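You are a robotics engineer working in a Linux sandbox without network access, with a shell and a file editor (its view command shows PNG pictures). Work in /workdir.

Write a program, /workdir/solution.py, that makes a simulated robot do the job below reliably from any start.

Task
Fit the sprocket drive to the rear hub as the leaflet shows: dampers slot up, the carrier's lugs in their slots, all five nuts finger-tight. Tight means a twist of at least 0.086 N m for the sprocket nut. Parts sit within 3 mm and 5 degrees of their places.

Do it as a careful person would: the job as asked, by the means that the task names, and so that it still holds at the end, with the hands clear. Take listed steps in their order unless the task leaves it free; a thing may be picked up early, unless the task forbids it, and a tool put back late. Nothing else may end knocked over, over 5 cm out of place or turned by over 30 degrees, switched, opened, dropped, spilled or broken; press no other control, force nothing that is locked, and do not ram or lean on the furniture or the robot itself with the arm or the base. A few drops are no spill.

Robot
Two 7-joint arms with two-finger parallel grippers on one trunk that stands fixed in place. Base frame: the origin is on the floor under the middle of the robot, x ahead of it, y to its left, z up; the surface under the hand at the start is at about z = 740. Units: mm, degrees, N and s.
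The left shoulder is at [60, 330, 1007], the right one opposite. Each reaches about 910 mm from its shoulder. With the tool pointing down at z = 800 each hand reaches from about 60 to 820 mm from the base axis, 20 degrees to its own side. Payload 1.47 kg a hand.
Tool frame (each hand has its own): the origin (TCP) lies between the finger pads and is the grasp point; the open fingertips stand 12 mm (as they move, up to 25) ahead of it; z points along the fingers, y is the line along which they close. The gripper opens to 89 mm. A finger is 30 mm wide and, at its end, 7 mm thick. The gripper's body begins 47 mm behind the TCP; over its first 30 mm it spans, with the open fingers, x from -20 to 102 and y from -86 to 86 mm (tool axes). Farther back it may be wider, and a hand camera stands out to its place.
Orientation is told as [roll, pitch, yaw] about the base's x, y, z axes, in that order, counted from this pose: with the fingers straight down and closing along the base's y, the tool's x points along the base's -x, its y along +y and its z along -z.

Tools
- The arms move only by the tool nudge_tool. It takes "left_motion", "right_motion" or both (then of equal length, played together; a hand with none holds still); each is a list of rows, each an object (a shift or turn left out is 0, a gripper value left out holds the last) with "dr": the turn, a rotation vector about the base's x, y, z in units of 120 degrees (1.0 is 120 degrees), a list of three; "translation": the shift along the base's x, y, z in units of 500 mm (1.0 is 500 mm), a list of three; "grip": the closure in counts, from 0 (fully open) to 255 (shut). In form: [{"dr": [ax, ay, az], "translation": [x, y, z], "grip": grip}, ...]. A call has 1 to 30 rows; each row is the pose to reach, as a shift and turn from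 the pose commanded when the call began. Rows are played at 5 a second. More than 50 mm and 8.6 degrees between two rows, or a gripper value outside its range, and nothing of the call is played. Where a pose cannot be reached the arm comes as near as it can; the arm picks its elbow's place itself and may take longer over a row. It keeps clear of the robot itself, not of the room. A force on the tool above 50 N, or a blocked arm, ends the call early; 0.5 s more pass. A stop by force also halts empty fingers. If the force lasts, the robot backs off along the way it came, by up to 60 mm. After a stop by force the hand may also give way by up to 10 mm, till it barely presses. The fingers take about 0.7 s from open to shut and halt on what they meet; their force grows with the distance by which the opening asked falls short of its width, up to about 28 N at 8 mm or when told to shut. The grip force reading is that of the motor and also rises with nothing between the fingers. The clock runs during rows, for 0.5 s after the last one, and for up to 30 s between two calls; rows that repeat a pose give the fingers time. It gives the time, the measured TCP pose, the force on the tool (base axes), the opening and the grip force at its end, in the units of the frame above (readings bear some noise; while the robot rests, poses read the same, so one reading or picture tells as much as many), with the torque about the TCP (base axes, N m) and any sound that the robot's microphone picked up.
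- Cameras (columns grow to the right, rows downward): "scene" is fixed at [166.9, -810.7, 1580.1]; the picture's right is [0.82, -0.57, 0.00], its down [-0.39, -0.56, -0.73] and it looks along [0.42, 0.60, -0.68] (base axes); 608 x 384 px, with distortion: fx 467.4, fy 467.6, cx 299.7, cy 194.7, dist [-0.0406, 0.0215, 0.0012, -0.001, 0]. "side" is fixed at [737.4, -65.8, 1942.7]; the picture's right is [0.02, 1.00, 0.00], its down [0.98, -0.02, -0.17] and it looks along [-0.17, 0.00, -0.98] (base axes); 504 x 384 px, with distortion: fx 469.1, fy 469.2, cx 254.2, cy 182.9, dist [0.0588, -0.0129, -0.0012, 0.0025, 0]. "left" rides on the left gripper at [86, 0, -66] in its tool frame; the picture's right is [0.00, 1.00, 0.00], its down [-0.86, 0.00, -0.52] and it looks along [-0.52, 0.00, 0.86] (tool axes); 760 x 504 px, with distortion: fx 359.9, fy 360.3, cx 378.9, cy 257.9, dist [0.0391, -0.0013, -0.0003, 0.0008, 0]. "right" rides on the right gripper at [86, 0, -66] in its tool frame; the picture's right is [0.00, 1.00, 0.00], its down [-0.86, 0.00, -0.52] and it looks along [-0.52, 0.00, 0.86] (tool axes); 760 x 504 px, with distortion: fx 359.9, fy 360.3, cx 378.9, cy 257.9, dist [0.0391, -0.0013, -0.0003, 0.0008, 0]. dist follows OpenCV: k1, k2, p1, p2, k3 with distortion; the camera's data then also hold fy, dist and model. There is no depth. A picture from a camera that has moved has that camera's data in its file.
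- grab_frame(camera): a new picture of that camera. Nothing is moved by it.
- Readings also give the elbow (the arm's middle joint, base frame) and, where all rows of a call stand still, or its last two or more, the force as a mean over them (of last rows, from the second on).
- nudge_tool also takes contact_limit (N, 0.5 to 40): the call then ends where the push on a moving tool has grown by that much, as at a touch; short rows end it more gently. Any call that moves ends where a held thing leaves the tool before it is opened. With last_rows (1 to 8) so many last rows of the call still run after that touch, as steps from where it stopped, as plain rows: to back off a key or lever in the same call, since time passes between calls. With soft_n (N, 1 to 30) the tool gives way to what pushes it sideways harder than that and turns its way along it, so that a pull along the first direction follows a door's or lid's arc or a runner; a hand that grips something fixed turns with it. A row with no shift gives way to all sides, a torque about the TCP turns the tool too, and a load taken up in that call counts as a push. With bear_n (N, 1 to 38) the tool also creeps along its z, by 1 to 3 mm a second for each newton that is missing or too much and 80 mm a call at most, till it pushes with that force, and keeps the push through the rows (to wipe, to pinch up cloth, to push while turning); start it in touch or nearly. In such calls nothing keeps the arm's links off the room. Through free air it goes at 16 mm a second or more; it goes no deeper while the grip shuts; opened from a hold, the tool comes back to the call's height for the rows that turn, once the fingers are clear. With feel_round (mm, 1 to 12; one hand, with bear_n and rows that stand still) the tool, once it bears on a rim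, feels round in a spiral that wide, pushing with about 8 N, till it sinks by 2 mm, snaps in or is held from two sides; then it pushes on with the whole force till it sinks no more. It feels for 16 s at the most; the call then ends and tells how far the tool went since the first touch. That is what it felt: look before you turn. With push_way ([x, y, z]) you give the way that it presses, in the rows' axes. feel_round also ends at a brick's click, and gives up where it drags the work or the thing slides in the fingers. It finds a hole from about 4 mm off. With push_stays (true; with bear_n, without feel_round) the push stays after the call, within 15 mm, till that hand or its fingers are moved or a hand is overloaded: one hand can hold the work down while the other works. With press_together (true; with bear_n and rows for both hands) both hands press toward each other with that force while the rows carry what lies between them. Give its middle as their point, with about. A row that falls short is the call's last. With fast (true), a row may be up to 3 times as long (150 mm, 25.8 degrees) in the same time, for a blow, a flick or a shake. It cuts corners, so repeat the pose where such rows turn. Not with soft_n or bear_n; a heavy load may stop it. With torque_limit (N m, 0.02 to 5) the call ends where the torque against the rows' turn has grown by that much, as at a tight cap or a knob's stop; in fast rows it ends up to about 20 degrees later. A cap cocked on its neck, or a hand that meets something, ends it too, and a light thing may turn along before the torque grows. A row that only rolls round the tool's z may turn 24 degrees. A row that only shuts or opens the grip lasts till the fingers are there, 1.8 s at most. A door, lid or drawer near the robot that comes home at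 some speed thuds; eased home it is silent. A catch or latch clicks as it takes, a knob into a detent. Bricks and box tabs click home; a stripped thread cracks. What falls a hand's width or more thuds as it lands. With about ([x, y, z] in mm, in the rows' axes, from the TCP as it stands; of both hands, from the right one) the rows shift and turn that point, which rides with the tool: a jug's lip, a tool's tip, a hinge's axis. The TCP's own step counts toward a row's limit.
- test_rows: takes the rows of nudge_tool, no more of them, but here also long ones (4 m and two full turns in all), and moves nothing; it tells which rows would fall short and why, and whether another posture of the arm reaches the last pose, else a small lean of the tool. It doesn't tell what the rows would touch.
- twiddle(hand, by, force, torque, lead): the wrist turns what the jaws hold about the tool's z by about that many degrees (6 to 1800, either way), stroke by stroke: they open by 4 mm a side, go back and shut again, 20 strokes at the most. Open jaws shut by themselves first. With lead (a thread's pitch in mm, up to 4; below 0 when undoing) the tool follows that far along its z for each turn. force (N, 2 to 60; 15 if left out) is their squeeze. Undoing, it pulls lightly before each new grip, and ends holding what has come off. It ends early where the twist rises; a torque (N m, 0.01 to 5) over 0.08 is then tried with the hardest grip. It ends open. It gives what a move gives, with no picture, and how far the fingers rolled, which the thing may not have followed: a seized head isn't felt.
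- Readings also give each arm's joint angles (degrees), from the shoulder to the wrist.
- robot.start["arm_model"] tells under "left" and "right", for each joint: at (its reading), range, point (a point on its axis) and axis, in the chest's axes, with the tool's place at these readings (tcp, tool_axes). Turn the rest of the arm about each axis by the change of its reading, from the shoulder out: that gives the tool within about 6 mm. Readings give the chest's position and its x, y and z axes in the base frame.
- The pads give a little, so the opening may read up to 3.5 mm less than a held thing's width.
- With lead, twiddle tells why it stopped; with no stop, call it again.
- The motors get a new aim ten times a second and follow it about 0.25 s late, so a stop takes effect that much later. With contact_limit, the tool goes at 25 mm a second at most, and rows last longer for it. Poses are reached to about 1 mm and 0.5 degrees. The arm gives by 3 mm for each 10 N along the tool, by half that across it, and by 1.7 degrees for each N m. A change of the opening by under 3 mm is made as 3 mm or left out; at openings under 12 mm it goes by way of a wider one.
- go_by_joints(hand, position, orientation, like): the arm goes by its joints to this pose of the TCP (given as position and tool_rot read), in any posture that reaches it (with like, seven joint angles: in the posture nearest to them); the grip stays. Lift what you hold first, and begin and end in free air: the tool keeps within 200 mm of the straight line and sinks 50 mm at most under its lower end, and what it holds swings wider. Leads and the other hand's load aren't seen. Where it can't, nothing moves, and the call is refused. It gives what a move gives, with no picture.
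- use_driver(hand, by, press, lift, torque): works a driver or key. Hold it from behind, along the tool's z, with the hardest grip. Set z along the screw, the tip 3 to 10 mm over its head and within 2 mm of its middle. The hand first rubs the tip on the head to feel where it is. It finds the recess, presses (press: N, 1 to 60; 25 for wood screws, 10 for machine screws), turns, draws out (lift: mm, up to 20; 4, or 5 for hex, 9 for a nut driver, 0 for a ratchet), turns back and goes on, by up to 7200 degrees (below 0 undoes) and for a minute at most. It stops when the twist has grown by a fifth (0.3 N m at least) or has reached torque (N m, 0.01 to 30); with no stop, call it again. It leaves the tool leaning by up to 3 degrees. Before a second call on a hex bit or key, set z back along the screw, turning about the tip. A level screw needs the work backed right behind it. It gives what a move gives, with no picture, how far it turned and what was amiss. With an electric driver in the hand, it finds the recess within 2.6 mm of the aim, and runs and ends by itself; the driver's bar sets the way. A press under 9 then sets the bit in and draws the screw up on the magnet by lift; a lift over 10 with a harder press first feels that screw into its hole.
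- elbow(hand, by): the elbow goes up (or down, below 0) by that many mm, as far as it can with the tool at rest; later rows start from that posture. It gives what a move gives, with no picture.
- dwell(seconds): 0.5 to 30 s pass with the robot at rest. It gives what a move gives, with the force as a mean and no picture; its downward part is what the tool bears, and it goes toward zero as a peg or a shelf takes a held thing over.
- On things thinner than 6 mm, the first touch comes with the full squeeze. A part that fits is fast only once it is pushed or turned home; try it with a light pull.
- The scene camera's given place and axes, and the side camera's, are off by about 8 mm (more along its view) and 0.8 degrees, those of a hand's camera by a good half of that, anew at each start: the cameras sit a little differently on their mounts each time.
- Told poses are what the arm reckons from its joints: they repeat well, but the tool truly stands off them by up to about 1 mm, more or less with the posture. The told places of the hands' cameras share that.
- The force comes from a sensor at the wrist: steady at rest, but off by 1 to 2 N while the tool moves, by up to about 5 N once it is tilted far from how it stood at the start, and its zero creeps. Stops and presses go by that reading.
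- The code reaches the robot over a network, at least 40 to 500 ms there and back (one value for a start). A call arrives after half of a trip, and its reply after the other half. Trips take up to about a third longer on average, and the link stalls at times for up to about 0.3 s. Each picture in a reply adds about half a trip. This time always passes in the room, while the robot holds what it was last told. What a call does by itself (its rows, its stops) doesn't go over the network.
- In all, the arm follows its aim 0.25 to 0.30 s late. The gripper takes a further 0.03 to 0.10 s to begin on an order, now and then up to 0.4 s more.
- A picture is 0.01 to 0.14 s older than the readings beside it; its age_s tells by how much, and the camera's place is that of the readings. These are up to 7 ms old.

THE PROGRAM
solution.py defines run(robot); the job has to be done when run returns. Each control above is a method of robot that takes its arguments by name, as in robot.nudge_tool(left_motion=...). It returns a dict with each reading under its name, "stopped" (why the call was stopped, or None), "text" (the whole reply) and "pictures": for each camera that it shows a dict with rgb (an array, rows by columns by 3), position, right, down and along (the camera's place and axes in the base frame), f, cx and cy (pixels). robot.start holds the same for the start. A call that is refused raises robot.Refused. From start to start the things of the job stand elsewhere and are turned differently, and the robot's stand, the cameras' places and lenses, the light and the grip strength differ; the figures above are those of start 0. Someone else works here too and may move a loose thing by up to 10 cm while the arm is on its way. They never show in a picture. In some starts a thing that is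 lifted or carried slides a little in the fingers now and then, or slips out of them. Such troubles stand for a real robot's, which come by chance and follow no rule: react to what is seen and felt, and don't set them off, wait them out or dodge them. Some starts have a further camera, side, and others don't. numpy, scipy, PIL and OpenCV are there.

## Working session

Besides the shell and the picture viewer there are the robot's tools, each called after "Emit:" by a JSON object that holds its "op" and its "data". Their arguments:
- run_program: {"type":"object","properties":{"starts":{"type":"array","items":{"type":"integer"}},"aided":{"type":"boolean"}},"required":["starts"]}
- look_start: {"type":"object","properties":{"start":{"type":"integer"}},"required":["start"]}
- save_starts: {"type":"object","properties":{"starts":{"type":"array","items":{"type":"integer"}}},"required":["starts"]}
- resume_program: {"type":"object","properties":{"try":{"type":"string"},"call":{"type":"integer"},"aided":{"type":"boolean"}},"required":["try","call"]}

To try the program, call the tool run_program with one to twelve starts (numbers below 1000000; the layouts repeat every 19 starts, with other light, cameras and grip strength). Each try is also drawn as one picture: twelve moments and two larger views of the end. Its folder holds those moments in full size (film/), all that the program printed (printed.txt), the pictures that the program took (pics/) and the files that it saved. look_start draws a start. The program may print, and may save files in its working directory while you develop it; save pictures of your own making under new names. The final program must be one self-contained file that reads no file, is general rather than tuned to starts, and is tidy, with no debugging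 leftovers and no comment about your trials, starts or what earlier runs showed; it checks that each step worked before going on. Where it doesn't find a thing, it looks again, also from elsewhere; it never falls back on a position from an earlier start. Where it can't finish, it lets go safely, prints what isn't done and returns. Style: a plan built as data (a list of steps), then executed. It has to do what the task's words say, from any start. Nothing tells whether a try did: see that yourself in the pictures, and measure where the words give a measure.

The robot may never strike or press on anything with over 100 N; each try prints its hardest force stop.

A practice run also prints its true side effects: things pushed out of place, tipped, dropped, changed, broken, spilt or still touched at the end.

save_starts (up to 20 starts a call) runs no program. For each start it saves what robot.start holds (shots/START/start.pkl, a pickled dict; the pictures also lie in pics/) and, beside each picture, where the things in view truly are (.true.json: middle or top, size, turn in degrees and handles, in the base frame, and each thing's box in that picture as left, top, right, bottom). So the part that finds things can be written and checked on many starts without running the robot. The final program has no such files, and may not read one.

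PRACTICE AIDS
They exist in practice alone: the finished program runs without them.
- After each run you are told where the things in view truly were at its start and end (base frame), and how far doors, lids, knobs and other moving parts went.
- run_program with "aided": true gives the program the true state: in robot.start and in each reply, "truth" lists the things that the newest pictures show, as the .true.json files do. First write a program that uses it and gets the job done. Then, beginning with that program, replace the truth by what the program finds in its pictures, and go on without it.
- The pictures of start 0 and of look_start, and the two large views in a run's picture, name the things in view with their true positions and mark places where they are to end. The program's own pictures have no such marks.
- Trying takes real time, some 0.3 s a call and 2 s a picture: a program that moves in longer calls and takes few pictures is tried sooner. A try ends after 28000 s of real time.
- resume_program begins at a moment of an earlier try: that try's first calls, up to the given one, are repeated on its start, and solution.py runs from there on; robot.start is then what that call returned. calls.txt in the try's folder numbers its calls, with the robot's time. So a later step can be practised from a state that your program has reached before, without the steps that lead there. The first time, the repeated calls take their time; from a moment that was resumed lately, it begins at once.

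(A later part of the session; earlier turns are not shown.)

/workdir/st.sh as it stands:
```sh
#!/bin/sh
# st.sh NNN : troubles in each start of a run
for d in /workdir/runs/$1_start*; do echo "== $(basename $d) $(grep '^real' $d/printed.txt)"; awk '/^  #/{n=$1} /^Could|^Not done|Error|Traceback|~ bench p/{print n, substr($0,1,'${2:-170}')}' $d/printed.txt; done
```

```bash
cd /workdir && cat src/f_arms.py src/g_bench.py
```

```text
# ---------------------------------------------------------------- arms

WIDE_OPEN = 89.0
TRAVEL_Z = 985.0
FULL_STRETCH = 719.0
HARDEST_PUSH = 42.0
POSTURE = [-85, 45, 70, 115, -45, 70, 0]


class Setback(Exception):
    """A step did not go as planned."""


class Arm:
    """One arm: its readings, its commanded pose, its moves, its camera and the part that it holds."""

    def __init__(self, robot, name, readings):
        self.robot, self.name, self.readings = robot, name, readings
        self.side = 1 if name == "left" else -1
        self.shoulder = np.array(readings["chest position"]) + [60.0, 330.0 * self.side, 0.0]
        self.mount = pose([86.5, 0, -65.5], axes=turn([0, -31.1, 0]) @ turn([0, 0, 90]))
        self.bias = np.zeros(3)     # what makes both arms agree on the hub's place
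        self.aim = self.tool
        self.held = None            # a Part whose frame is given in the tool's
        self.grasp = None
        self.parked = False

    def read(self, what):
        return np.array(self.readings[f"{self.name}_{what}"], float)

    @property
    def tool(self):
        axes = Rotation.from_euler("xyz", self.read("tool_rot"), degrees=True).as_matrix()
        return pose(self.read("position") + self.bias, axes=axes @ FINGERS_DOWN)

    @property
    def opening(self):
        return float(self.read("opening"))

    def call(self, control, **arguments):
        reply = getattr(self.robot, control)(**arguments)
        self.readings.update(reply)
        self.parked = False
        return reply

    def look(self):
        picture = self.robot.grab_frame(camera=self.name)["pictures"][self.name]
        return View(picture, self.mount, self.tool, self.opening)

    def heading(self, point):
        way = point[:2] - self.shoulder[:2]
        return math.degrees(math.atan2(way[1], way[0]))

    def spin(self, tool, near=160.0):
        """The tool's yaw against the line from the shoulder: about the last joint's angle plus 180."""
        return near + wrap(self.side * (yaw_and_lean(tool)[0] - self.heading(tool[:3, 3])) - near)

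    def upright(self, point, spin):
        return hand_pose(point, self.heading(point) + self.side * spin)

    def wrist(self, tool):
        """The wrist's place, counted from the shoulder."""
        return apply(tool, -258 * UP) - self.shoulder

    def within_reach(self, tool):
        """The pose, drawn level toward the shoulder if it lies beyond the arm's stretch."""
        wrist = self.wrist(tool)
        share = math.sqrt(max(FULL_STRETCH ** 2 - wrist[2] ** 2, 1.0)) / length(wrist[:2])
        return moved(tool, np.r_[wrist[:2] * min(share - 1, 0), 0])

    def way(self, goals, step=40.0, swing=8.0):
        """Poses from the commanded one through the goals, turning the way that the wrist allows."""
        def state(tool, spin):
            return np.r_[tool[:3, 3], self.heading(tool[:3, 3]) + self.side * spin, yaw_and_lean(tool)[1]]

        spin = self.spin(self.aim, self.read("joint angles")[6] + 160)
        here, poses = state(self.aim, spin), []
        for goal in goals:
            close = self.spin(goal, spin)
            spin = close if abs(close - spin) < 20 else self.spin(goal)
            change = state(goal, spin) - here
            count = max(1, math.ceil(max(length(change[:3]) / step, length(change[3:]) / swing)))
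            for k in range(1, count + 1):
                at = here + change * k / count
                poses.append(self.within_reach(hand_pose(at[:3], at[3], at[4:])))
            here = here + change
        return poses

    def rows(self, poses):
        return [{"translation": ((p[:3, 3] - self.aim[:3, 3]) / 500).tolist(),
                 "dr": (turn_between(self.aim, p) / 120).tolist()} for p in poses]

    def play(self, poses, opening=None, **options):
        """Plays the poses as rows; gives the reason if the robot stopped them."""
        poses, restarts = list(poses), 0
        while poses:
            count = next((i for i, p in enumerate(poses[:30]) if length(turn_between(self.aim, p)) > 170), 30)
            rows = self.rows(poses[:count])
            if opening is not None:
                rows[0]["grip"] = int(np.clip(round((WIDE_OPEN - opening) / 0.3515), 0, 255)) if opening else 255
            stopped = self.call("nudge_tool", **{f"{self.name}_motion": rows}, **options)["stopped"]
            self.aim = self.tool if stopped else poses[:count][-1]
            if stopped:
                if self.held or restarts > 1 or "left the tool" not in stopped:
                    return stopped
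                restarts += 1
                count = int(np.argmin([length(offset(self.aim, p)) for p in poses[:count]]))
            del poses[:count]
        return None

    def check_hold(self):
        if self.held and abs(self.opening - self.grasp.width) > 7:
            name, self.held = self.held.kind.name, None
            raise Setback(f"the {name} is no longer between the fingers")

    def go(self, *goals, step=40.0, opening=None):
        """Moves through free air and comes to rest at the last goal."""
        way = self.way(goals, step)
        stopped = self.play(way + 2 * way[-1:], opening)
        error = offset(self.aim, self.tool)
        share = 1.0 if length(error) > 1.1 else 0.25
        self.aim = moved(self.aim, share * error[:3], share * error[3:])
        self.check_hold()
        if stopped or length(error) > 10:
            raise Setback(f"the {self.name} hand did not arrive: {stopped or 'out of reach'}")

    def travel(self, goal, opening=None):
        """Goes up and across, to end over the goal."""
        ends = [at_height(end, max(end[2, 3], TRAVEL_Z)) for end in (self.aim, goal)]
        if opening is not None and self.aim[2, 3] < TRAVEL_Z - 30:
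            self.go(ends[0])
        self.go(*ends, step=28 if self.held else 42, opening=opening)

    def park(self):
        """Takes the hand out of the other's way, and the arm into a posture far from its joints' ends."""
        if not self.parked:
            place = np.array([400.0, 560.0 * self.side, 1100.0])
            self.play(self.way([at_height(self.aim, max(self.aim[2, 3], TRAVEL_Z)), hand_pose(place, 180)]))
            self.call("go_by_joints", hand=self.name, position=place.tolist(), orientation=[0, 0, 180], like=POSTURE)
            self.aim, self.parked = self.tool, True

    def can_follow(self, *goals):
        """Whether the arm, from its present posture, reaches each goal from above."""
        overs = [at_height(goal, TRAVEL_Z) for goal in goals]
        way = self.way([stop for over, goal in zip(overs, goals) for stop in (over, goal, over)][:-1], 250, 45)
        return "fall short" not in self.robot.test_rows(**{f"{self.name}_motion": self.rows(way)})["text"]

    def touch(self, goal, limit, step=3.0):
        """Sinks to the goal; true if the hand met something on the way."""
        stopped = self.play(self.way([goal], step), contact_limit=limit)
        if stopped and apart(goal, self.tool) < 1.5:
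            self.aim = at_height(goal, self.tool[2, 3])
        self.check_hold()
        return bool(stopped)

    def load(self):
        return np.r_[self.read("force"), self.read("moment")]

    def press(self, unloaded, force, z, hardest=HARDEST_PUSH):
        """Pushes down, giving way sideways, and harder while the tool is above z; true if it got there."""
        stalls = 0
        for _ in range(40):
            push = self.load() - unloaded
            stalls = stalls + 1 if push[2] > hardest - 3 else 0
            if stalls > 3 or (self.tool[2, 3] < z and push[2] > force):
                break
            sink = min(3.0, 0.5 * (hardest - push[2]))
            if self.play([moved(self.aim, [0.2 * push[0], 0.2 * push[1], -sink], np.clip(2 * push[3:], -1, 1))]):
                break
        reached = self.tool
        self.play(self.way([reached], step=3))
        return reached[2, 3] < z

    def grip(self, opening):
        self.play([self.aim], opening)
        return self.opening

    def let_go(self, opening, lift=45.0):
        self.held = None
        self.grip(opening)
        self.go(raised(self.aim, lift), step=10)

    def screw(self, by, lead, torque):
        """Turns what lies between the fingers; gives the reason if that stopped early."""
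        stopped = self.call("twiddle", hand=self.name, by=by, lead=lead, torque=torque)["stopped"]
        self.aim = self.tool
        return stopped or ""


# ---------------------------------------------------------------- what stands where

def outline(part):
    return apply(part.frame, np.vstack(part.kind.shape.curves)[::2, :3])


def clearance(tool, opening, points):
    """The distance from the hand to the nearest of the points."""
    y, tip = opening / 2, tip_length(opening)
    back, ahead, half_width, front = np.array([
        (-15.5, 15.5, y + 7.6, tip), (-15.5, 15.5, y + 13, tip - 12.7),                 # fingers
        (-20, 20, y + 25, -12), (-20, 20, y + 40, -24), (-22, 22, 70, -35),             # their links
        (-30, 30, 70, -55), (0, 104, 25, -48), (0, 114, 25, -62), (-60, 40, 56, -80),   # body and camera
    ]).T[:, :, None]
    x, y, z = apply(inverse(tool), points).T
    gaps = np.maximum([np.maximum(back - x, x - ahead), np.abs(y) - half_width, z - front], 0)
    return math.sqrt((gaps ** 2).sum(axis=0).min(initial=1e4))


class Bench:
    """The hub with what is mounted on it, the loose parts, and whatever else the hands must miss."""

    def __init__(self, hub, views):
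        self.mounted, self.loose = [Part(HUB, hub)], []
        self.update(views)
        bare = bare_table(views)
        self.room = CELL * ndimage.distance_transform_edt(bare)
        plate = repeated(line([97, -97, TABLE_Z + 12], [97, 97, TABLE_Z + 12], 4), (0, 90, 180, 270))[:, :3]
        self.fixtures = [self.leaflet(bare), plate + hub[:3, 3] * [1, 1, 0], apply(hub, arc(HUB.radius, -68)[:, :3])]

    @property
    def hub(self):
        return self.mounted[0].frame

    def on_hub(self, kind):
        return [part for part in self.mounted if part.kind is kind]

    def lying(self, kind):
        return [part for part in self.loose if part.kind is kind]

    def leaflet(self, bare):
        """Points on the leaflet: the wide thing behind the hub, which leans back from its foot."""
        ahead, aside = (CELLS - self.hub[:2, 3]).transpose(2, 0, 1)
        covered = (~bare & (ahead > 120) & (np.abs(aside) < 400)).astype(np.uint8)
        covered = cv2.morphologyEx(covered, cv2.MORPH_OPEN, np.ones((9, 9), np.uint8))
        wide = cv2.morphologyEx(covered, cv2.MORPH_OPEN, np.ones((21, 131), np.uint8))
        depth = CELL * np.cumsum(covered & cv2.dilate(wide, np.ones((51, 25), np.uint8)), axis=0)
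        depth = ndimage.maximum_filter(depth, (3, 21))[::3, ::5]
        face = (depth > 0) & (depth < 140)
        return np.c_[CELLS[::3, ::5][face], TABLE_Z + 2 * depth[face]]

    def update(self, views):
        """Brings the loose parts up to date wherever the views show the table."""
        loose = []
        for kind in LOOSE_KINDS:
            wanted = kind.count - len(self.on_hub(kind))
            if wanted:
                others = [part for part in self.mounted if part.kind.big] + loose
                shown = [part for part in self.lying(kind) if any(exposure(view, part, others) for view in views)]
                hidden = [part for part in self.lying(kind) if part not in shown]
                found = [part for part in (examine(part, views, others) for part in shown) if part.fit > 0.58]
                found += find(kind, views, others, max(0, wanted - len(found)), found)
                hidden = [part for part in hidden if all(apart(part.frame, new.frame) > 20 for new in found)]
                loose += found + (hidden if len(found) < wanted else [])
        self.loose = loose

    def obstacles(self, without=None, sprocket_on=False):
        parts = [part for part in self.mounted + self.loose if part is not without]
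        if sprocket_on:
            parts.append(Part(SPROCKET, raised(self.hub, CARRIER_SEAT + SPROCKET_SEAT)))
        return np.vstack([*self.fixtures, *map(outline, parts)])

    def is_free(self, spot, kind):
        cell = np.round((spot[:2, 3] - CELLS[0, 0]) / CELL).astype(int)
        return (self.room[tuple(cell)] > max(45, kind.radius + 15) and 170 < apart(spot, self.hub) < 450
                and all(apart(spot, part.frame) > kind.radius + part.kind.radius + 22 for part in self.loose))

    def free_spots(self, kind, near):
        """Clear places on the table, first those that lie near and in easy reach of both hands."""
        spots = [pose([460 + x, y, TABLE_Z]) for x, y in grid((180, 30), (480, 30))]
        return sorted((spot for spot in spots if self.is_free(spot, kind)),
                      key=lambda spot: length(np.abs(spot[:2, 3]) - [60, -330]) + 0.5 * apart(spot, near))


# ---------------------------------------------------------------- choosing a hand and a grasp

Move = namedtuple("Move", "cost arm part grasp goal")


def strain(arm, tool):
    """How awkward the pose is for the arm; infinite where it can't be taken safely."""
    stretch, spin = length(arm.wrist(raised(tool, 25))), arm.spin(tool)
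    across = -arm.side * arm.heading(tool[:3, 3])
    if stretch > FULL_STRETCH - 2 or not 20 < spin < 280 or across > 68:
        return math.inf
    return stretch / 150 + (max(0, stretch - 640) / 35) ** 2 + ((spin - 150) / 90) ** 2 + max(0, across - 45) / 5


def effort(arm, frame, grasp, obstacles, least_room=3.0):
    """The strain of grasping at that pose, and more the nearer the hand comes to anything on its way down."""
    tool = frame @ grasp.tool
    cost = strain(arm, tool)
    if cost < math.inf:
        near = obstacles[np.linalg.norm(obstacles[:, :2] - tool[:2, 3], axis=1) < 220]
        room = min(clearance(arm.within_reach(raised(tool, lift)), grasp.opening, near) for lift in (0, 40, 80, 120))
        cost += math.inf if room < least_room else 60 / min(room, 30) + length(yaw_and_lean(tool)[1]) / 4
    return cost


def leaning_grasps(kind):
    """All grasps, also leaning about the line of closing, with the fingertips' lower corner no deeper."""
    leans = (0,) if kind.big else (0, 4, -4, 8, -8, 14, -14, 22, -22)
    for grasp, lean in itertools.product([*kind.grasps, *kind.spare], leans):
        tips = pose([0, 0, tip_length(grasp.width)])
        tool = grasp.tool @ tips @ pose(axes=turn([0, lean, 0])) @ inverse(tips)
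        yield grasp._replace(tool=raised(tool, 15 * math.sin(math.radians(abs(lean)))))


def any_turn(frame):
    return [frame @ pose(yaw=yaw) for yaw in range(0, 360, 30)]


def cheapest(moves):
    return min((move for move in moves if move and move.cost < math.inf), key=lambda move: move.cost, default=None)


def pickups(arms, part, options, obstacles, least_room=3.0):
    """The ways to take the part, still without a goal."""
    moves = [Move(effort(arm, part.frame, grasp, obstacles, least_room), arm, part, grasp, None)
             for grasp in options for arm in arms]
    return [move for move in moves if move.cost < math.inf]


def direct_move(arms, part, seats, obstacles, least_room):
    """The best way for one hand to bring the part to one of the seats."""
    return cheapest(move._replace(cost=move.cost + strain(move.arm, seat @ move.grasp.tool), goal=seat)
                    for move in pickups(arms, part, part.kind.grasps, obstacles, least_room) for seat in seats)


def relay_move(arms, part, seats, bench):
    """The best way to bring the part to a place on the table from which a direct move is easy."""
    kind, turns_freely = part.kind, part.kind in (NUT, COLLAR)
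    obstacles, later = bench.obstacles(part), bench.obstacles(part, sprocket_on=turns_freely)
    firsts = list(filter(None, (cheapest(pickups([arm], part, leaning_grasps(kind), obstacles)) for arm in arms)))

    def by_way_of(spot):
        onward = direct_move(arms, Part(kind, spot), seats, later, least_room=12)
        for first, goal in itertools.product(firsts if onward else (), any_turn(spot) if turns_freely else [spot]):
            yield first._replace(cost=first.cost + effort(first.arm, goal, first.grasp, obstacles) + onward.cost,
                                 goal=goal)

    moves = (cheapest(move for turned in ([spot] if turns_freely else any_turn(spot)) for move in by_way_of(turned))
             for spot in (bench.free_spots(kind, part.frame) if firsts else ()))
    return cheapest(itertools.islice(filter(None, moves), 15))
```

```bash
cd /workdir && cat src/h_steps.py src/i_plan.py; cat dev/logwrap.py
```

```text
# ---------------------------------------------------------------- the steps of the job

class Fitter:
    """Does the steps; each checks its own result and raises Setback if it has to be done again."""

    def __init__(self, robot):
        readings = dict(robot.start)
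        self.arms = [Arm(robot, name, readings) for name in HANDS]
        self.bench = None
        self.surveys = 0

    def use(self, arm):
        for other in self.arms:
            if other is not arm:
                other.park()
        self.arm = arm
        return arm

    # ---- looking

    def survey(self):
        """Views of the whole table with both hands, from other places each time."""
        shift = (0, 110, -90)[self.surveys % 3]
        self.surveys += 1
        views = []
        for arm in self.arms:
            self.use(arm).park()
            for x, y, lean in ((360, 480, 0), (500, 480, 15), (600, 480, 25), (600, 150, 25), (500, 150, 15),
                               (360, 150, 0)):
                arm.travel(hand_pose([x, arm.side * (y + shift), 1100], 180, [0, -lean, 0]), WIDE_OPEN)
                views.append(arm.look())
        return views

    def views_of_hub(self, hub, spins=(70, 230)):
        arm, views = self.arm, []
        for spin in sorted(spins, reverse=bool(arm.spin(arm.aim) > 150)):
            arm.travel(arm.upright(hub[:3, 3], spin), WIDE_OPEN)
            views.append(arm.look())
        return views

    def take_stock(self):
        views = self.survey()
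        for arm in self.arms:
            mount_roughly([view for view in views if view.mount is arm.mount][1:5])
        found = find(HUB, views, [], 1)
        if not found:
            raise Setback("the hub is not to be seen")
        hubs = []
        for arm in reversed(self.arms):
            self.use(arm)
            hub, fit = mount_exactly(self.views_of_hub(found[0].frame, (40, 115, 190, 265)), found[0].frame)
            if fit < 0.45:
                raise Setback(f"the {arm.name} camera does not show the hub where it was expected")
            hubs.append(hub)
        self.arm.bias += (hubs[0][:3, 3] - hubs[1][:3, 3]) * [1, 1, 0]
        self.arm.aim = self.arm.tool
        self.bench = Bench(hubs[0], views)

    def measure(self, part, views, spread=(2, 2, 2, 1, 1, 2)):
        """Fits a part on the hub anew."""
        covers = [other.cover for other in self.bench.mounted if other is not part and other.kind is not DAMPER]
        part.frame, part.fit = refine(part.kind.shape, part.frame, views, spread, covers, (7, 5, 4, 3, 2.5, 2.5))
        return part

    def check_seat(self, part, seat, views):
        self.measure(part, views)
        if part.fit < 0.4 or length(part.frame[:3, 3] - seat[:3, 3]) > 2.2 or tilt_of(part.frame) > 4:
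            raise Setback(f"the {part.kind.name} does not sit in its place")

    # ---- taking and putting down

    def pick(self, choose):
        """Takes a part as choose() advises, after a look from above; gives the move, or None if there is none."""
        for attempt in range(6):
            move = choose()
            if move is None:
                return None
            arm, tool = self.use(move.arm), move.part.frame @ move.grasp.tool
            confirmed = attempt > 0 and apart(arm.aim, tool) < 60
            arm.travel(tool, WIDE_OPEN)
            if confirmed and self.take(move):
                return move
            self.bench.update([arm.look()])
        raise Setback("no part stayed where it was seen")

    def take(self, move):
        arm, part, grasp = move.arm, move.part, move.grasp
        arm.grip(grasp.opening)
        arm.go(raised(part.frame @ grasp.tool, 35))
        covers = [other.cover for other in self.bench.mounted if other.kind.big]
        frame, fit = refine(part.kind.shape, part.frame, [arm.look()], LYING, covers, (8, 6, 4, 3, 2.5, 2.5))
        if fit < 0.4 or arm.touch(frame @ grasp.tool, limit=6, step=5):
            arm.travel(arm.aim, WIDE_OPEN)
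            return False
        if abs(arm.grip(0) - grasp.width) > 3.5:
            arm.let_go(grasp.opening)
            raise Setback(f"the fingers did not close on the {part.kind.name}")
        in_hand = inverse(grasp.tool)
        in_hand[[0, 2], 3] = (inverse(arm.tool) @ frame)[[0, 2], 3]
        arm.held, arm.grasp = Part(part.kind, in_hand), grasp
        self.bench.loose.remove(part)
        arm.go(raised(arm.aim, 20), step=5)
        return True

    def put_down(self, spot):
        arm, kind = self.arm, self.arm.held.kind
        arm.touch(raised(self.hover(spot, 15), -4), limit=4)
        self.bench.loose.append(Part(kind, spot))
        arm.let_go(arm.grasp.opening)

    def fetch(self, kind, seats):
        """Gets a part of this kind into a hand that reaches one of the seats; gives that seat."""
        def choose():
            bench = self.bench
            parts = sorted(bench.lying(kind), key=lambda part: apart(part.frame, self.arm.aim))
            moves = itertools.chain((direct_move(self.arms, part, seats, bench.obstacles(part), room)
                                     for room in (10, 4) for part in parts),
                                    (relay_move(self.arms, part, seats, bench) for part in parts))
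            return next(filter(None, moves), None)

        for _ in range(3):
            move = self.pick(choose)
            if move is None:
                self.bench.update(self.survey())
            elif any(move.goal is seat for seat in seats):
                return move.goal
            else:
                self.put_down(move.goal)
        raise Setback(f"no {kind.name} was found that a hand can take")

    def carry(self, goal):
        """Takes the held part to the tool's goal, no higher than it must, so that a slip does little harm."""
        arm, held, hub, obstacles = self.arm, self.arm.held, self.bench.hub, self.bench.obstacles()

        def clear_height(tool):
            near = obstacles[np.linalg.norm(obstacles[:, :2] - tool[:2, 3], axis=1) < 260]
            rim = outline(Part(held.kind, tool @ held.frame))
            under = near[np.linalg.norm(near[:, :2] - rim[:, :2].mean(axis=0), axis=1) < held.kind.radius + 20]
            tool = raised(tool, under[:, 2].max(initial=TABLE_Z + 18) + 12 - held.lowest(tool))
            while tool[2, 3] < TRAVEL_Z and clearance(arm.within_reach(tool), arm.grasp.width, near) < 12:
                tool = raised(tool, 10)
            return tool[2, 3]

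        level = at_height(goal, arm.aim[2, 3])
        share = min(1.0, 230 / max(apart(arm.aim, goal), 1.0)) if apart(goal, hub) < HUB.radius else 0.0
        turned = moved(level, share * (arm.aim[:3, 3] - level[:3, 3]))
        turned = moved(turned, rotation=(arm.heading(turned[:3, 3]) - arm.heading(goal[:3, 3])) * UP)
        way = [arm.aim, *arm.way([turned, level], step=28, swing=7.9)]
        heights = ndimage.maximum_filter1d([clear_height(tool) for tool in way], 3)
        heights = np.minimum(np.maximum.accumulate(heights), np.maximum.accumulate(heights[::-1])[::-1])
        arm.go(*map(at_height, way, heights), goal, step=30)

    def hover(self, seat, height):
        """Brings the held part over its seat and looks how it lies in the hand; gives the tool's pose at the seat."""
        arm, held = self.arm, self.arm.held
        self.carry(raised(seat, height) @ inverse(held.frame))
        refine(held.kind.shape, held.frame, [arm.look().in_hand()], (4, 0.3, 0, 0.3, 4, 1), (), (9, 7, 5, 4, 3, 2.5))
        tool = seat @ inverse(held.frame)
        arm.go(raised(tool, height - 3), step=3)
        return tool

    # ---- the assembly

    def make_room(self):
        """Moves away the small parts that the hands could not get at under the mounted sprocket."""
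        bench, seats = self.bench, any_turn(raised(self.bench.hub, 20))

        def choose():
            for part in bench.lying(COLLAR) + bench.lying(NUT):
                if apart(part.frame, bench.hub) < 220:
                    later = bench.obstacles(part, sprocket_on=True)
                    if not direct_move(self.arms, part, seats, later[later[:, 2] > TABLE_Z + 45], least_room=10):
                        move = relay_move(self.arms, part, seats, bench)
                        if move:
                            return move
            return None

        for _ in range(NUT.count + COLLAR.count):
            move = self.pick(choose)
            if move is None:
                return
            self.put_down(move.goal)

    def set_damper(self):
        pockets = [self.bench.hub @ pose(yaw=36 + yaw) @ pose([POCKET_RADIUS, 0, DAMPER_SEAT]) for yaw in FIFTHS]
        filled = [part.frame for part in self.bench.on_hub(DAMPER)]
        seat = self.fetch(DAMPER, [pocket for pocket in pockets if all(apart(pocket, full) > 20 for full in filled)])
        arm = self.arm
        tool = self.hover(seat, 32)
        arm.touch(raised(tool, 8), limit=18)
        if arm.tool[2, 3] > tool[2, 3] + 19:
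            raise Setback("the damper does not enter its pocket")
        self.bench.mounted.append(Part(DAMPER, seat))
        arm.let_go(38, lift=52)

    def press_damper(self):
        arm, seat = self.arm, self.bench.on_hub(DAMPER)[-1].frame
        tool = min((seat @ grasp.tool for grasp in grasps((0, 180), 22, 19, 19)), key=lambda tool: strain(arm, tool))
        arm.go(raised(tool, 55), raised(tool, 22), opening=19)
        unloaded = arm.load()
        arm.touch(tool, limit=6, step=5)
        home = arm.press(unloaded, 24, tool[2, 3] + 1.5)
        arm.go(raised(tool, 45), step=15)
        if not home:
            raise Setback("the damper stands proud of its pocket")

    def set_carrier(self):
        seat = self.fetch(CARRIER, [self.bench.hub @ pose([0, 0, CARRIER_SEAT], 36 + yaw) for yaw in FIFTHS])
        arm = self.arm
        tool = self.hover(seat, 76)
        unloaded = arm.load()
        arm.touch(tool, limit=8, step=5)
        if not arm.press(unloaded, 14, tool[2, 3] + 1.0):
            raise Setback("the carrier's lugs do not go into the slots")
        self.bench.mounted.append(Part(CARRIER, seat))
        arm.let_go(60)

    def check_carrier(self):
        hub = self.bench.hub
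        self.check_seat(self.bench.on_hub(CARRIER)[0], raised(hub, CARRIER_SEAT), self.views_of_hub(hub))

    def on_carrier(self, height, yaw=0.0, radius=0.0):
        """An upright pose in the carrier's frame."""
        carrier = self.bench.on_hub(CARRIER)[0].frame
        return pose(carrier[:3, 3], yaw_of(carrier) + yaw) @ pose([radius, 0, height])

    def lay_sprocket(self):
        """The sprocket is carried by its inner ring, so it can only be laid on top of the boss, off centre."""
        lying = self.bench.lying(SPROCKET)
        seat = self.fetch(SPROCKET, [self.on_carrier(CARRIER_TOP, yaw) for yaw in FIFTHS])
        self.bench.fixtures += [apply(part.frame, arc(80, 0)[:, :3]) for part in lying]
        arm = self.arm
        outward = (seat @ inverse(arm.held.frame))[:2, 3] - seat[:2, 3]
        seat = moved(seat, np.r_[8 * outward / length(outward), 0])
        tool = self.hover(seat, 40)
        arm.touch(raised(tool, -3), limit=6, step=4)
        if arm.tool[2, 3] > tool[2, 3] + 8:
            raise Setback("the sprocket met something above the carrier")
        self.bench.mounted.append(Part(SPROCKET, seat))
        arm.let_go(49)

    def seat_sprocket(self):
        arm, sprocket = self.arm, self.bench.on_hub(SPROCKET)[0]
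        self.measure(sprocket, self.views_of_hub(self.bench.hub))
        seats = [self.on_carrier(SPROCKET_SEAT, yaw) for yaw in FIFTHS]
        seat = min(seats, key=lambda seat: length(turn_between(seat, sprocket.frame)))
        tools = [sprocket.frame @ grasp.tool for grasp in grasps((90, -90), -4, 21.3, 30, radius=93.7, places=FIFTHS)]
        tool = min(tools, key=lambda tool: strain(arm, tool) - apart(tool, seat))
        arm.travel(tool, 30)
        arm.go(raised(tool, 20))
        if arm.touch(tool, limit=5, step=5) or abs(arm.grip(0) - 21.3) > 3.5:
            arm.let_go(30)
            raise Setback("the fingers did not close on the sprocket's rim")
        tool = seat @ inverse(sprocket.frame) @ tool
        arm.play(arm.way([at_height(tool, arm.aim[2, 3] + 1)] * 3 + [raised(tool, -2)], step=1.0))
        arm.let_go(30)
        views = self.views_of_hub(self.bench.hub)
        sprocket.frame = search(SPROCKET.shape, seat, views, grid((4, 1), (4, 1), (10, 1)) + 8 * UP)
        self.check_seat(sprocket, seat, views)
        self.measure(self.bench.on_hub(CARRIER)[0], views, (1, 1, 0, 0, 0, 2))

    def set_nut(self, stud):
        seat = self.fetch(NUT, any_turn(self.on_carrier(CARRIER_TOP, 36 + FIFTHS[stud], STUD_RADIUS)))
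        arm = self.arm
        tool = self.hover(seat, 10)
        arm.touch(raised(tool, -8), limit=4, step=2)
        arm.held = None
        for _ in range(4):
            stopped = arm.screw(1800, THREAD_PITCH, NUT_TORQUE)
            if stopped:
                break
        sunk = tool[2, 3] - arm.tool[2, 3]
        arm.go(raised(arm.aim, 40), step=10)
        if "torque asked for" not in stopped or sunk < CARRIER_TOP - NUT_SEAT - 2.5:
            raise Setback("the nut did not run down its stud")
        nut = Part(NUT, raised(seat, NUT_SEAT - CARRIER_TOP))
        self.bench.mounted.append(nut)
        views = self.views_of_hub(self.bench.hub)
        nut.frame = search(NUT.shape, nut.frame, views, ORIGIN[None], np.arange(0, 60, 5))
        self.measure(nut, views, (1, 1, 2, 0, 0, 10))
        self.measure(self.bench.on_hub(CARRIER)[0], views, (1, 1, 0, 0, 0, 2))

    def tighten_nut(self, number):
        seat = self.bench.on_hub(NUT)[number].frame
        move = cheapest(Move(strain(arm, seat @ grasp.tool) + 2 * (arm is not self.arm), arm, None, grasp, seat)
                        for arm in self.arms for grasp in NUT.grasps)
        arm, tool = self.use(move.arm), seat @ move.grasp.tool
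        arm.travel(tool, 28)
        arm.go(raised(tool, 16))
        if arm.touch(tool, limit=5, step=4):
            raise Setback("the fingers do not go over the nut")
        stopped = arm.screw(360, THREAD_PITCH, NUT_TORQUE)
        arm.go(raised(arm.aim, 40), step=10)
        if "torque asked for" not in stopped:
            raise Setback("the nut does not come tight")

    def set_collar(self):
        seat = self.fetch(COLLAR, any_turn(at_height(self.bench.hub, self.on_carrier(CARRIER_TOP)[2, 3])))
        arm = self.arm
        tool = self.hover(seat, 33)
        unloaded = arm.load()
        arm.touch(tool, limit=5)
        if not arm.press(unloaded, 6, tool[2, 3] + 1.2, hardest=30):
            raise Setback("the collar does not slide down the axle")
        self.bench.mounted.append(Part(COLLAR, seat))
        arm.let_go(arm.grasp.opening)

    def check_collar(self):
        self.check_seat(self.bench.on_hub(COLLAR)[0], self.on_carrier(CARRIER_TOP), self.views_of_hub(self.bench.hub))

    def stand_clear(self):
        self.arm.park()

    def recover(self):
        """Frees the working hand: what it holds goes onto the table, and it goes up."""
        arm = self.arm
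        arm.play(arm.way([arm.tool, raised(arm.tool, 30)], step=4))
        if arm.held:
            kind, grasp, obstacles = arm.held.kind, arm.grasp, self.bench.obstacles()
            move = cheapest(Move(effort(arm, goal, grasp, obstacles), arm, None, grasp, goal)
                            for spot in self.bench.free_spots(kind, arm.aim)[:40:2] for goal in any_turn(spot))
            if move:
                self.put_down(move.goal)
        arm.travel(arm.aim)


# ---------------------------------------------------------------- the plan

Step = namedtuple("Step", "words action arguments", defaults=[()])
TRIES = 4
CROSSWISE = (0, 2, 4, 1, 3)

PLAN = [
    Step("find the hub and the parts", Fitter.take_stock),
    Step("move small parts away from the hub", Fitter.make_room),
    *(step for number in range(1, 6) for step in (
        Step(f"set damper {number} into a pocket, slot up", Fitter.set_damper),
        Step(f"press damper {number} home", Fitter.press_damper))),
    Step("set the carrier's lugs into the slots", Fitter.set_carrier),
    Step("check the carrier", Fitter.check_carrier),
    Step("lay the sprocket on the carrier", Fitter.lay_sprocket),
    Step("lower the sprocket over the studs", Fitter.seat_sprocket),
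    *(Step(f"screw on nut {number + 1}", Fitter.set_nut, (stud,)) for number, stud in enumerate(CROSSWISE)),
    *(Step(f"tighten nut {number + 1}", Fitter.tighten_nut, (number,)) for number in range(5)),
    Step("slide the collar onto the axle", Fitter.set_collar),
    Step("check the collar", Fitter.check_collar),
    Step("take the hands clear", Fitter.stand_clear),
]


def attempt(robot, fitter, step):
    """Does the step once; true if it worked."""
    try:
        step.action(fitter, *step.arguments)
    except (Setback, robot.Refused) as trouble:
        print(f"Could not {step.words}: {trouble}.")
        return False
    return True


def run(robot):
    fitter = Fitter(robot)
    for index, step in enumerate(PLAN):
        for _ in range(TRIES):
            if attempt(robot, fitter, step):
                break
            any(attempt(robot, fitter, Step("free the hand", Fitter.recover)) for _ in range(TRIES))
        else:
            attempt(robot, fitter, PLAN[-1])
            print("Not done: " + "; ".join(step.words for step in PLAN[index:-1]) + ".")
            return
    print("The sprocket drive is fitted.")

import pickle, time as _time, sys as _sys
def _r(x,n=1): return np.round(np.asarray(x,float),n).tolist()
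class Logged:
    def __init__(s,r):
        s.r=r; s.start=r.start; s.Refused=r.Refused; s.last=dict(r.start); s.pics=[]; s.n=0; s.t0=_time.time(); s.h='left'
    def __getattr__(s,name):
        def f(**k):
            s.n+=1
            r=getattr(s.r,name)(**k)
            if name=='grab_frame':
                h=k['camera']; p=dict(r['pictures'][h]); p['hand']=h; p['tag']='c%d'%s.n; p['call']=s.n; p['truth']=r.get('truth')
                p['state']={a:b for a,b in s.last.items() if a not in('pictures','text','arm_model','truth')}
                p['sum']=int(p.pop('rgb').astype(int).sum()); s.pics.append(p); print('  #%d pic %d %s'%(s.n,len(s.pics)-1,h))
            elif name=='test_rows':
                if 'every row' not in r['text']: print('  #%d test'%s.n,r['text'][:160])
            else:
                s.last.update(r); h=k.get('hand') or ('left' if 'left_motion' in k else 'right' if 'right_motion' in k else s.h); s.h=h
                extra=[l for l in r['text'].split('\n') if not l.startswith(('left','right','chest','time','stops so far'))]
                o={a:b for a,b in k.items() if 'motion' not in a and a!='hand'}
                print('  #%d'%s.n,h[0],name[:5],o or '','t',r['time'],r[h+'_position'],r[h+'_tool_rot'],'F',r[h+'_force'],'M',r[h+'_moment'],'o',r[h+'_opening'],r[h+'_finger_force'],'j',int(r[h+'_joint angles'][6]),' | '.join(extra).replace('the force on the tool changed by as much as was asked; the commanded pose now lies on the row\'s line, as far along as the tool got','touch'))
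            return r
        return f
_refine=refine
def refine(shape,frame,views,*a,**k):
    T,f=_refine(shape,frame,views,*a,**k); who=_sys._getframe(1).f_code.co_name
    if who in dir(Fitter): print('  ~',who,[K.name for K in (HUB,*LOOSE_KINDS) if K.shape is shape],'p%d'%(len(_L.pics)-1),_r(T[:3,3]),round(yaw_of(T),1),'d',_r(offset(frame,T)),'fit',round(f,2))
    return T,f
_mx=mount_exactly
def mount_exactly(views,hub):
    m0=views[0].mount.copy(); T,f=_mx(views,hub); print('  ~ mount',_r(offset(m0,views[0].mount),2),'hub',_r(T[:3,3],2),round(yaw_of(T),2),'fit',round(f,2)); return T,f
_upd=Bench.update
def _update(s,views):
    old=list(s.loose); _upd(s,views)
    diff=lambda A,B:[(p.kind.name,_r(p.frame[:3,3],0),round(tilt_of(p.frame)),round(p.fit,2)) for p in A if all(apart(p.frame,q.frame)>8 or p.kind is not q.kind for q in B)]
    if not old: print('  ~ bench',''.join(str(len(s.lying(k))) for k in LOOSE_KINDS))
    elif diff(old,s.loose) or diff(s.loose,old): print('  ~ bench p%d gone'%(len(_L.pics)-1),diff(old,s.loose),'new',diff(s.loose,old))
Bench.update=_update
_att=attempt; _states={}
def _dump(F):
    P=lambda p:p and (p.kind.name,p.frame.copy())
    b=F.bench and {k:([P(p) for p in v] if k in('mounted','loose') else v.astype(np.uint8) if k=='room' else copy.deepcopy(v)) for k,v in vars(F.bench).items()}
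    return dict(call=_L.n,bench=b,arm=F.arms.index(F.arm),arms=[dict(mount=a.mount.copy(),bias=a.bias.copy(),aim=a.aim.copy(),parked=a.parked) for a in F.arms])
def attempt(robot,fitter,step):
    i=[k for k,s in enumerate(_PLAN) if s is step]
    print('STEP',i,step.words,'call',_L.n,'t',_L.last['time'])
    if i: _states.setdefault(i[0],_dump(fitter))
    return _att(robot,fitter,step)
_run=run; _PLAN=list(PLAN)
def run(robot):
    global _L
    _L=L=Logged(robot)
    try: _run(L)
    finally:
        import gzip
        pickle.dump(L.pics,open('meta.pkl','wb')); f=gzip.open('states.pkl','wb'); pickle.dump(_states,f); f.close(); print('real',round(_time.time()-L.t0),'sim',L.last['time']); print(' '*2500)
```

```bash
cd /workdir && cat dev/t11.py dev/t8.py dev/load.py | head -150; ./st.sh 014 120
```

```text
from t8 import *
import sys
def fake(s):
    st=pickle.load(open(f'../shots/{s}/start.pkl','rb'))
    return [Arm(None,h,st) for h in HANDS]
def ds(m):
    if m is None: return 'None'
    T=m.part.frame@m.grasp.tool
    return f"{m.arm.name[0]}{m.cost:.0f}"+(f" st{length(m.arm.wrist(T)):.0f}" if length(m.arm.wrist(T))>680 else "")+(f" lean{length(yaw_and_lean(T)[1]):.0f}" if T[2,2]>-.999 else '')
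def bmap(b):
    im=np.dstack([(np.clip(b.room*4,0,100)+(b.room>0)*60).astype(np.uint8)]*3).copy()
    for q in b.obstacles():
        c=((q[:2]-CELLS[0,0])/CELL).astype(int); h=int(np.clip(q[2]-740,0,255)); cv2.circle(im,(int(c[1]),int(c[0])),1,(0,255-h,255),-1)
    return cv2.resize(im[::-1,::-1],None,fx=.55,fy=.55,interpolation=cv2.INTER_AREA)
if __name__=='__main__':
  ims=[]
  for s in map(int,sys.argv[1:]):
    V,th=survey(s); arms=fake(s); t0=time.time()
    hub=find(HUB,V,[],1); b=Bench(hub[0].frame,V); ims.append(bmap(b)); t1=time.time()
    out=f"{s} hub {b.hub[:2,3].round()} {yaw_of(b.hub):.0f} "+''.join(str(len(b.lying(k))) for k in LOOSE_KINDS)
    H=b.hub
    S={DAMPER:[H@pose(yaw=36+y)@pose([47.5,0,-22]) for y in FIFTHS],CARRIER:[H@pose([0,0,-16],36+y) for y in FIFTHS],SPROCKET:[H@pose([0,0,25],36+y) for y in FIFTHS],NUT:any_turn(raised(H,20)),COLLAR:any_turn(raised(H,25))}
    for p in b.lying(COLLAR)+b.lying(NUT):
        later=b.obstacles(p,True)
        if apart(p.frame,H)<220 and not direct_move(arms,p,S[NUT],later[later[:,2]>785],10):
            m=relay_move(arms,p,S[NUT],b); out+=f" [early {p.kind.name} r{apart(p.frame,H):.0f} {ds(m)}]"
            if m: p.frame=m.goal
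    for k in S:
        out+=' '+k.name[:3]+':'
        for p in b.lying(k):
            m=direct_move(arms,p,S[k],b.obstacles(p),10) or direct_move(arms,p,S[k],b.obstacles(p),4)
            if m:
                out+=' '+ds(m)
                if k is DAMPER: S[k]=[x for x in S[k] if x is not m.goal]
            else: m=relay_move(arms,p,S[k],b); out+=f" RELAY({ds(m)} {m.goal[:2,3] if m else ''})"
            b.loose.remove(p)
            if k.radius>50: b.mounted.append(Part(k,S[k][0]))
    print(out,f"{t1-t0:.0f}s {time.time()-t1:.0f}s",flush=True)
  sheet(ims,3,f'../v/m{sys.argv[1]}.png')
from load import *
import time
def coarse(v):
    T=search(finger_shape(v.opening),v.tool,[v],grid((7,1),(7,1),(15,1.5))@v.camera[:3,:3].T,width=2.5)
    v.mount[:]=inverse(T)@v.camera
def survey(s):
    P=loadrun(f'013_start{s}/')[:12]; M=newmounts(); V=[mkview(p,M) for p in P]
    for i in (4,10): coarse(V[i])
    th=list({(t['name'],tuple(t['centre'])):t for p in P for t in p['truth']}.values())
    return V,th
if __name__=='__main__':
    ims=[]
    for s in (0,1,2,3,5,6,7,8,9,10,11,12):
        V,th=survey(s); t=time.time(); m=clear_map(V,0); print(s,round(time.time()-t,2),{t['tilt'] for t in th if t['name']!='leaflet'},len(th),mdev(V[0].mount)[:3].round(1),mdev(V[6].mount)[:3].round(1))
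        ims.append(cv2.resize((m[::-1,::-1]*255).astype(np.uint8),None,fx=.6,fy=.6,interpolation=cv2.INTER_AREA))
    sheet(ims,3)
import glob,pickle,os
exec(''.join(open(f).read() for f in sorted(glob.glob('/workdir/src/*.py'))))
DOWN_=np.diag([-1.,1,-1])
def mkview(p,mounts,hand=None):
    h=hand or p.get('hand'); st=p['state']
    tool=pose(st[h+'_position'],axes=Rotation.from_euler('xyz',st[h+'_tool_rot'],degrees=True).as_matrix()@DOWN_)
    v=View(p,mounts[h],tool,st[h+'_opening']); v.hand=h; v.rgb=p['rgb']; return v
def draw(v,shape,T,others=(),sc=2,pad=20,gamma=.7,size=None):
    e=visible_edges(v,shape,T,others)
    if len(e.pixels)==0: return np.zeros((size or 100,size or 100,3),np.uint8)
    c=(e.pixels.min(0)+e.pixels.max(0))/2; half=(np.ptp(e.pixels,axis=0).max()/2+pad)
    if size: sc=size/2/half
    n=size or int(2*half*sc)
    M=np.array([[sc,0,n/2-c[0]*sc],[0,sc,n/2-c[1]*sc]])
    im=cv2.warpAffine(((v.rgb[:,:,::-1]/255.)**gamma*255).astype(np.uint8),M,(n,n),flags=cv2.INTER_CUBIC)
    for q in e.pixels@M[:,:2].T+M[:,2]: cv2.circle(im,(int(q[0]*8),int(q[1]*8)),7,(0,0,255),-1,cv2.LINE_AA,3)
    return im[::-1,::-1].copy()
def sheet(ims,cols,name='/workdir/v/a.png'):
    ims=list(ims)
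    while len(ims)%cols: ims.append(ims[0]*0)
    cv2.imwrite(name,np.vstack([np.hstack(ims[i:i+cols]) for i in range(0,len(ims),cols)]))
def dimfit(shape,Ts,groups,mounts,free,reaches,fitdims=True,fitmount=True,names=None,fixz=(0,),verbose=True):
    """groups: list of view lists, one for each pose in Ts"""
    lab=np.concatenate([np.full(len(c),i) for i,c in enumerate(shape.curves)]); nc=len(shape.curves)
    tang=np.vstack(shape.curves)[:,3:]; keys=list(mounts); nT=len(Ts); nm=len(keys)
    for it,reach in enumerate(reaches):
        last=it==len(reaches)-1
        J=[];r=[];w=[];vi=[];L=[]
        for k,(T,views) in enumerate(zip(Ts,groups)):
          for v in views:
            e=visible_edges(v,shape,T); off,s=find_edges(v,e,reach); g=pixel_gradients(v,e)
            j=np.zeros((len(off),6*nT+6*nm+2*nc)); j[:,6*k:6*k+3]=g; j[:,6*k+3:6*k+6]=np.radians(np.cross(e.points-T[:3,3],g))
            C=v.camera; m=6*nT+6*[i for i,a in enumerate(keys) if mounts[a] is v.mount][0]
            j[:,m:m+3]=-g@C[:3,:3]; j[:,m+3:m+6]=-np.radians(np.cross(e.points-C[:3,3],g))@C[:3,:3]
            ok=np.flatnonzero(e.index<len(lab)); l=lab[e.index[ok]]
            out=np.cross(tang[e.index[ok]],UP)@T[:3,:3].T
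            j[ok,6*nT+6*nm+2*l]=(g[ok]*out).sum(1); j[ok,6*nT+6*nm+2*l+1]=g[ok]@T[:3,2]
            ll=np.full(len(off),-1); ll[ok]=l
            J.append(j);r.append(off);w.append(s);vi.append(np.full(len(off),len(vi)));L.append(ll)
        J=np.vstack(J);r=np.concatenate(r);w=np.concatenate(w);vi=np.concatenate(vi);L=np.concatenate(L)
        sig=np.r_[np.tile(free,nT),np.tile([.6,.6,.6,.07,.07,.07],nm)*fitmount,np.full(2*nc,2. if (last and fitdims) else 0)]+1e-5
        for i in fixz: sig[6*nT+6*nm+2*i+1]=1e-5
        x=np.zeros(len(sig)); x0=x.copy()
        if fitmount: x0[6*nT:6*nT+6*nm]=-np.concatenate([np.r_[mounts[a][:3,3],turn_between(np.eye(4),mounts[a])] for a in keys])
        for _ in range(8):
            W=w/(1+((r-J@x)/max(.5,reach/4))**2)**2
            x=np.linalg.solve(J.T@(J*W[:,None])+np.diag(1/sig**2),J.T@(W*r)+x0/sig**2)
        for k in range(nT): Ts[k]=moved(Ts[k],x[6*k:6*k+3],x[6*k+3:6*k+6])
        for i,a in enumerate(keys):
            m=6*nT+6*i; mounts[a][:]=mounts[a]@pose(x[m:m+3],axes=turn(x[m+3:m+6]))
    res=r-J@x
    if verbose:
        for T in Ts: print('pose',T[:3,3].round(2),round(yaw_of(T),2),'tilt',round(tilt_of(T),2))
        for a in keys: print(a,mounts[a][:3,3].round(2),turn_between(np.eye(4),mounts[a]).round(2))
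        print('median res',[round(float(np.median(abs(res[(vi==i)&(w>.5)]))),2) for i in range(vi.max()+1)])
        if fitdims:
            for i in range(nc): print(i,names[i] if names else '', 'out,dz',x[6*nT+6*nm+2*i:][:2].round(2),'n',(L==i).sum(),'good',round(float(((abs(res)<.8)*w)[L==i].mean()),2) if (L==i).any() else 0)
    return Ts

def scan(views,T,shape,rs,zs,a0=0,a1=360,rep=(0,),centre=(0,0,0)):
    """edge strength of circles over (r,z)"""
    out=np.zeros((len(zs),len(rs)))
    ang=np.concatenate([np.linspace(a0,a1,90//len(rep),endpoint=False)+k for k in rep])
    for v in views:
        g=np.log(v.smooth+15)
        for i,z in enumerate(zs):
            P=polar(rs[:,None],ang[None],z)+centre; uv=v.project(apply(T,P)); t=v.project(apply(T,P+polar(.5,ang+90)))-uv
            n=t[...,::-1]*[1,-1]; n/=np.linalg.norm(n,axis=-1,keepdims=True)
            d=np.linalg.norm(sample(g,uv+.6*n)-sample(g,uv-.6*n),axis=-1)*v.shows(uv)
            out[i]+=(d/(d+.15)).mean(1)
    return out/len(views)
def peaks(o,rs,zs,n=12):
    m=(ndimage.maximum_filter(o,9)==o); ii=np.argwhere(m); ii=ii[np.argsort(-o[m])][:n]
    print([(round(float(rs[j]),2),round(float(zs[i]),2),round(float(o[i,j]),2)) for i,j in ii])
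def heat(o,rs,zs,sc=3):
    im=cv2.applyColorMap((o/o.max()*255).astype(np.uint8),cv2.COLORMAP_TURBO); im=cv2.resize(im,None,fx=sc,fy=sc,interpolation=0)
    for j in np.flatnonzero(abs(wrap(rs,10))<1e-6): im[::4,j*sc+sc//2]=255
    for i in np.flatnonzero(abs(wrap(zs,10))<1e-6): im[i*sc+sc//2,::4]=255
    return im[::-1]
np.set_printoptions(suppress=True,linewidth=200)
_s,_c=.5165,math.sqrt(1-.5165**2)
NOM=pose([86.5,0,-65.5],axes=np.array([[0,1,0],[-_c,0,-_s],[-_s,0,_c]]).T)
def newmounts(): return {h:NOM.copy() for h in HANDS}
def mdev(m):
    d=inverse(NOM)@m; return np.r_[d[:3,3],turn_between(np.eye(4),d)]
def paramfit(items,Ts,free,mounts,D,fit,reaches,msig=(2,2,3,.2,.2,.2),show=True):
    """items: (builder(D,view), pose key or None (tool), view, others(view), weight)"""
    tk=list(Ts); nT=len(tk); nm=len(mounts); N=6*nT+6*nm+len(fit)
    for reach in reaches:
        J=[];r=[];w=[];vi=[]
        for build,key,v,others,wt in items:
            S=build(D,v); T=v.tool if key is None else Ts[key]
            e=visible_edges(v,S,T,others(v) if others else ())
            if len(e.index)<3: continue
            off,s=find_edges(v,e,reach); g=pixel_gradients(v,e); j=np.zeros((len(off),N))
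== 014_start1 real 1866 sim 1567.3
#151   ~ bench p31 gone [('damper', [652.0, 567.0, 740.0], 0, 0.81)] new [('damper', [600.0, 516.0, 740.0], 0, 0.9)]
== 014_start12 real 1977 sim 1637.4
== 014_start2 real 428 sim 528.3
#75   ~ bench p26 gone [('damper', [436.0, 403.0, 740.0], 0, 0.83)] new [('damper', [486.0, 447.0, 740.0], 0, 0.86)]
#285 Could not lay the sprocket on the carrier: the left hand did not arrive: out of reach.
#287 Could not free the hand: the left hand did not arrive: out of reach.
#289 Could not free the hand: the left hand did not arrive: out of reach.
#291 Could not free the hand: the left hand did not arrive: out of reach.
#293 Could not free the hand: the left hand did not arrive: out of reach.
#294 Could not lay the sprocket on the carrier: the left hand did not arrive: out of reach.
#296 Could not free the hand: the left hand did not arrive: out of reach.
#298 Could not free the hand: the left hand did not arrive: out of reach.
#300 Could not free the hand: the left hand did not arrive: out of reach.
#302 Could not free the hand: the left hand did not arrive: out of reach.
#303 Could not lay the sprocket on the carrier: the left hand did not arrive: out of reach.
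#305 Could not free the hand: the left hand did not arrive: out of reach.
#307 Could not free the hand: the left hand did not arrive: out of reach.
#309 Could not free the hand: the left hand did not arrive: out of reach.
#311 Could not free the hand: the left hand did not arrive: out of reach.
#312 Could not lay the sprocket on the carrier: the left hand did not arrive: out of reach.
#314 Could not free the hand: the left hand did not arrive: out of reach.
#316 Could not free the hand: the left hand did not arrive: out of reach.
#318 Could not free the hand: the left hand did not arrive: out of reach.
#320 Could not free the hand: the left hand did not arrive: out of reach.
#321 Not done: lay the sprocket on the carrier; lower the sprocket over the studs; screw on nut 1; screw on nut 2; screw on n
== 014_start3 real 1995 sim 1771.7
#40 Could not find the hub and the parts: the left hand did not arrive: out of reach.
#42 Could not free the hand: the left hand did not arrive: out of reach.
#44 Could not free the hand: the left hand did not arrive: out of reach.
#46 Could not free the hand: the left hand did not arrive: out of reach.
#48 Could not free the hand: the left hand did not arrive: out of reach.
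#188 Could not set damper 3 into a pocket, slot up: the left hand did not arrive: out of reach.
#190 Could not free the hand: the left hand did not arrive: out of reach.
== 014_start5 real 2178 sim 1877.7
#58   ~ bench p22 gone [('collar', [463.0, 108.0, 740.0], 0, 0.79)] new [('collar', [412.0, 106.0, 740.0], 0, 0.91)]
#229 Could not set the carrier's lugs into the slots: the carrier is no longer between the fingers.
#257   ~ bench p51 gone [] new [('carrier', [605.0, 197.0, 740.0], 0, 0.89)]
#268 Could not set the carrier's lugs into the slots: the carrier is no longer between the fingers.
#296   ~ bench p65 gone [] new [('carrier', [543.0, 158.0, 740.0], 0, 0.92)]
#376 Could not screw on nut 1: no part stayed where it was seen.
#407   ~ bench p90 gone [] new [('nut', [429.0, -251.0, 740.0], 0, 0.87)]
#461 Could not screw on nut 4: the nut is no longer between the fingers.
#512   ~ bench p118 gone [] new [('nut', [506.0, -545.0, 740.0], 0, 0.86)]
== 014_start7 real 430 sim 498.2
#96 Could not set damper 1 into a pocket, slot up: the fingers did not close on the damper.
#100   ~ bench p30 gone [('damper', [438.0, 408.0, 740.0], 0, 0.92)] new [('damper', [505.0, 475.0, 740.0], 0, 0.86)]
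#208 Could not set damper 4 into a pocket, slot up: the damper is no longer between the fingers.
#224 Could not set damper 4 into a pocket, slot up: the damper does not enter its pocket.
#249 Could not set damper 4 into a pocket, slot up: the damper does not enter its pocket.
#274 Could not set damper 4 into a pocket, slot up: the damper does not enter its pocket.
#286 Not done: set damper 4 into a pocket, slot up; press damper 4 home; set damper 5 into a pocket, slot up; press damper 5 
```

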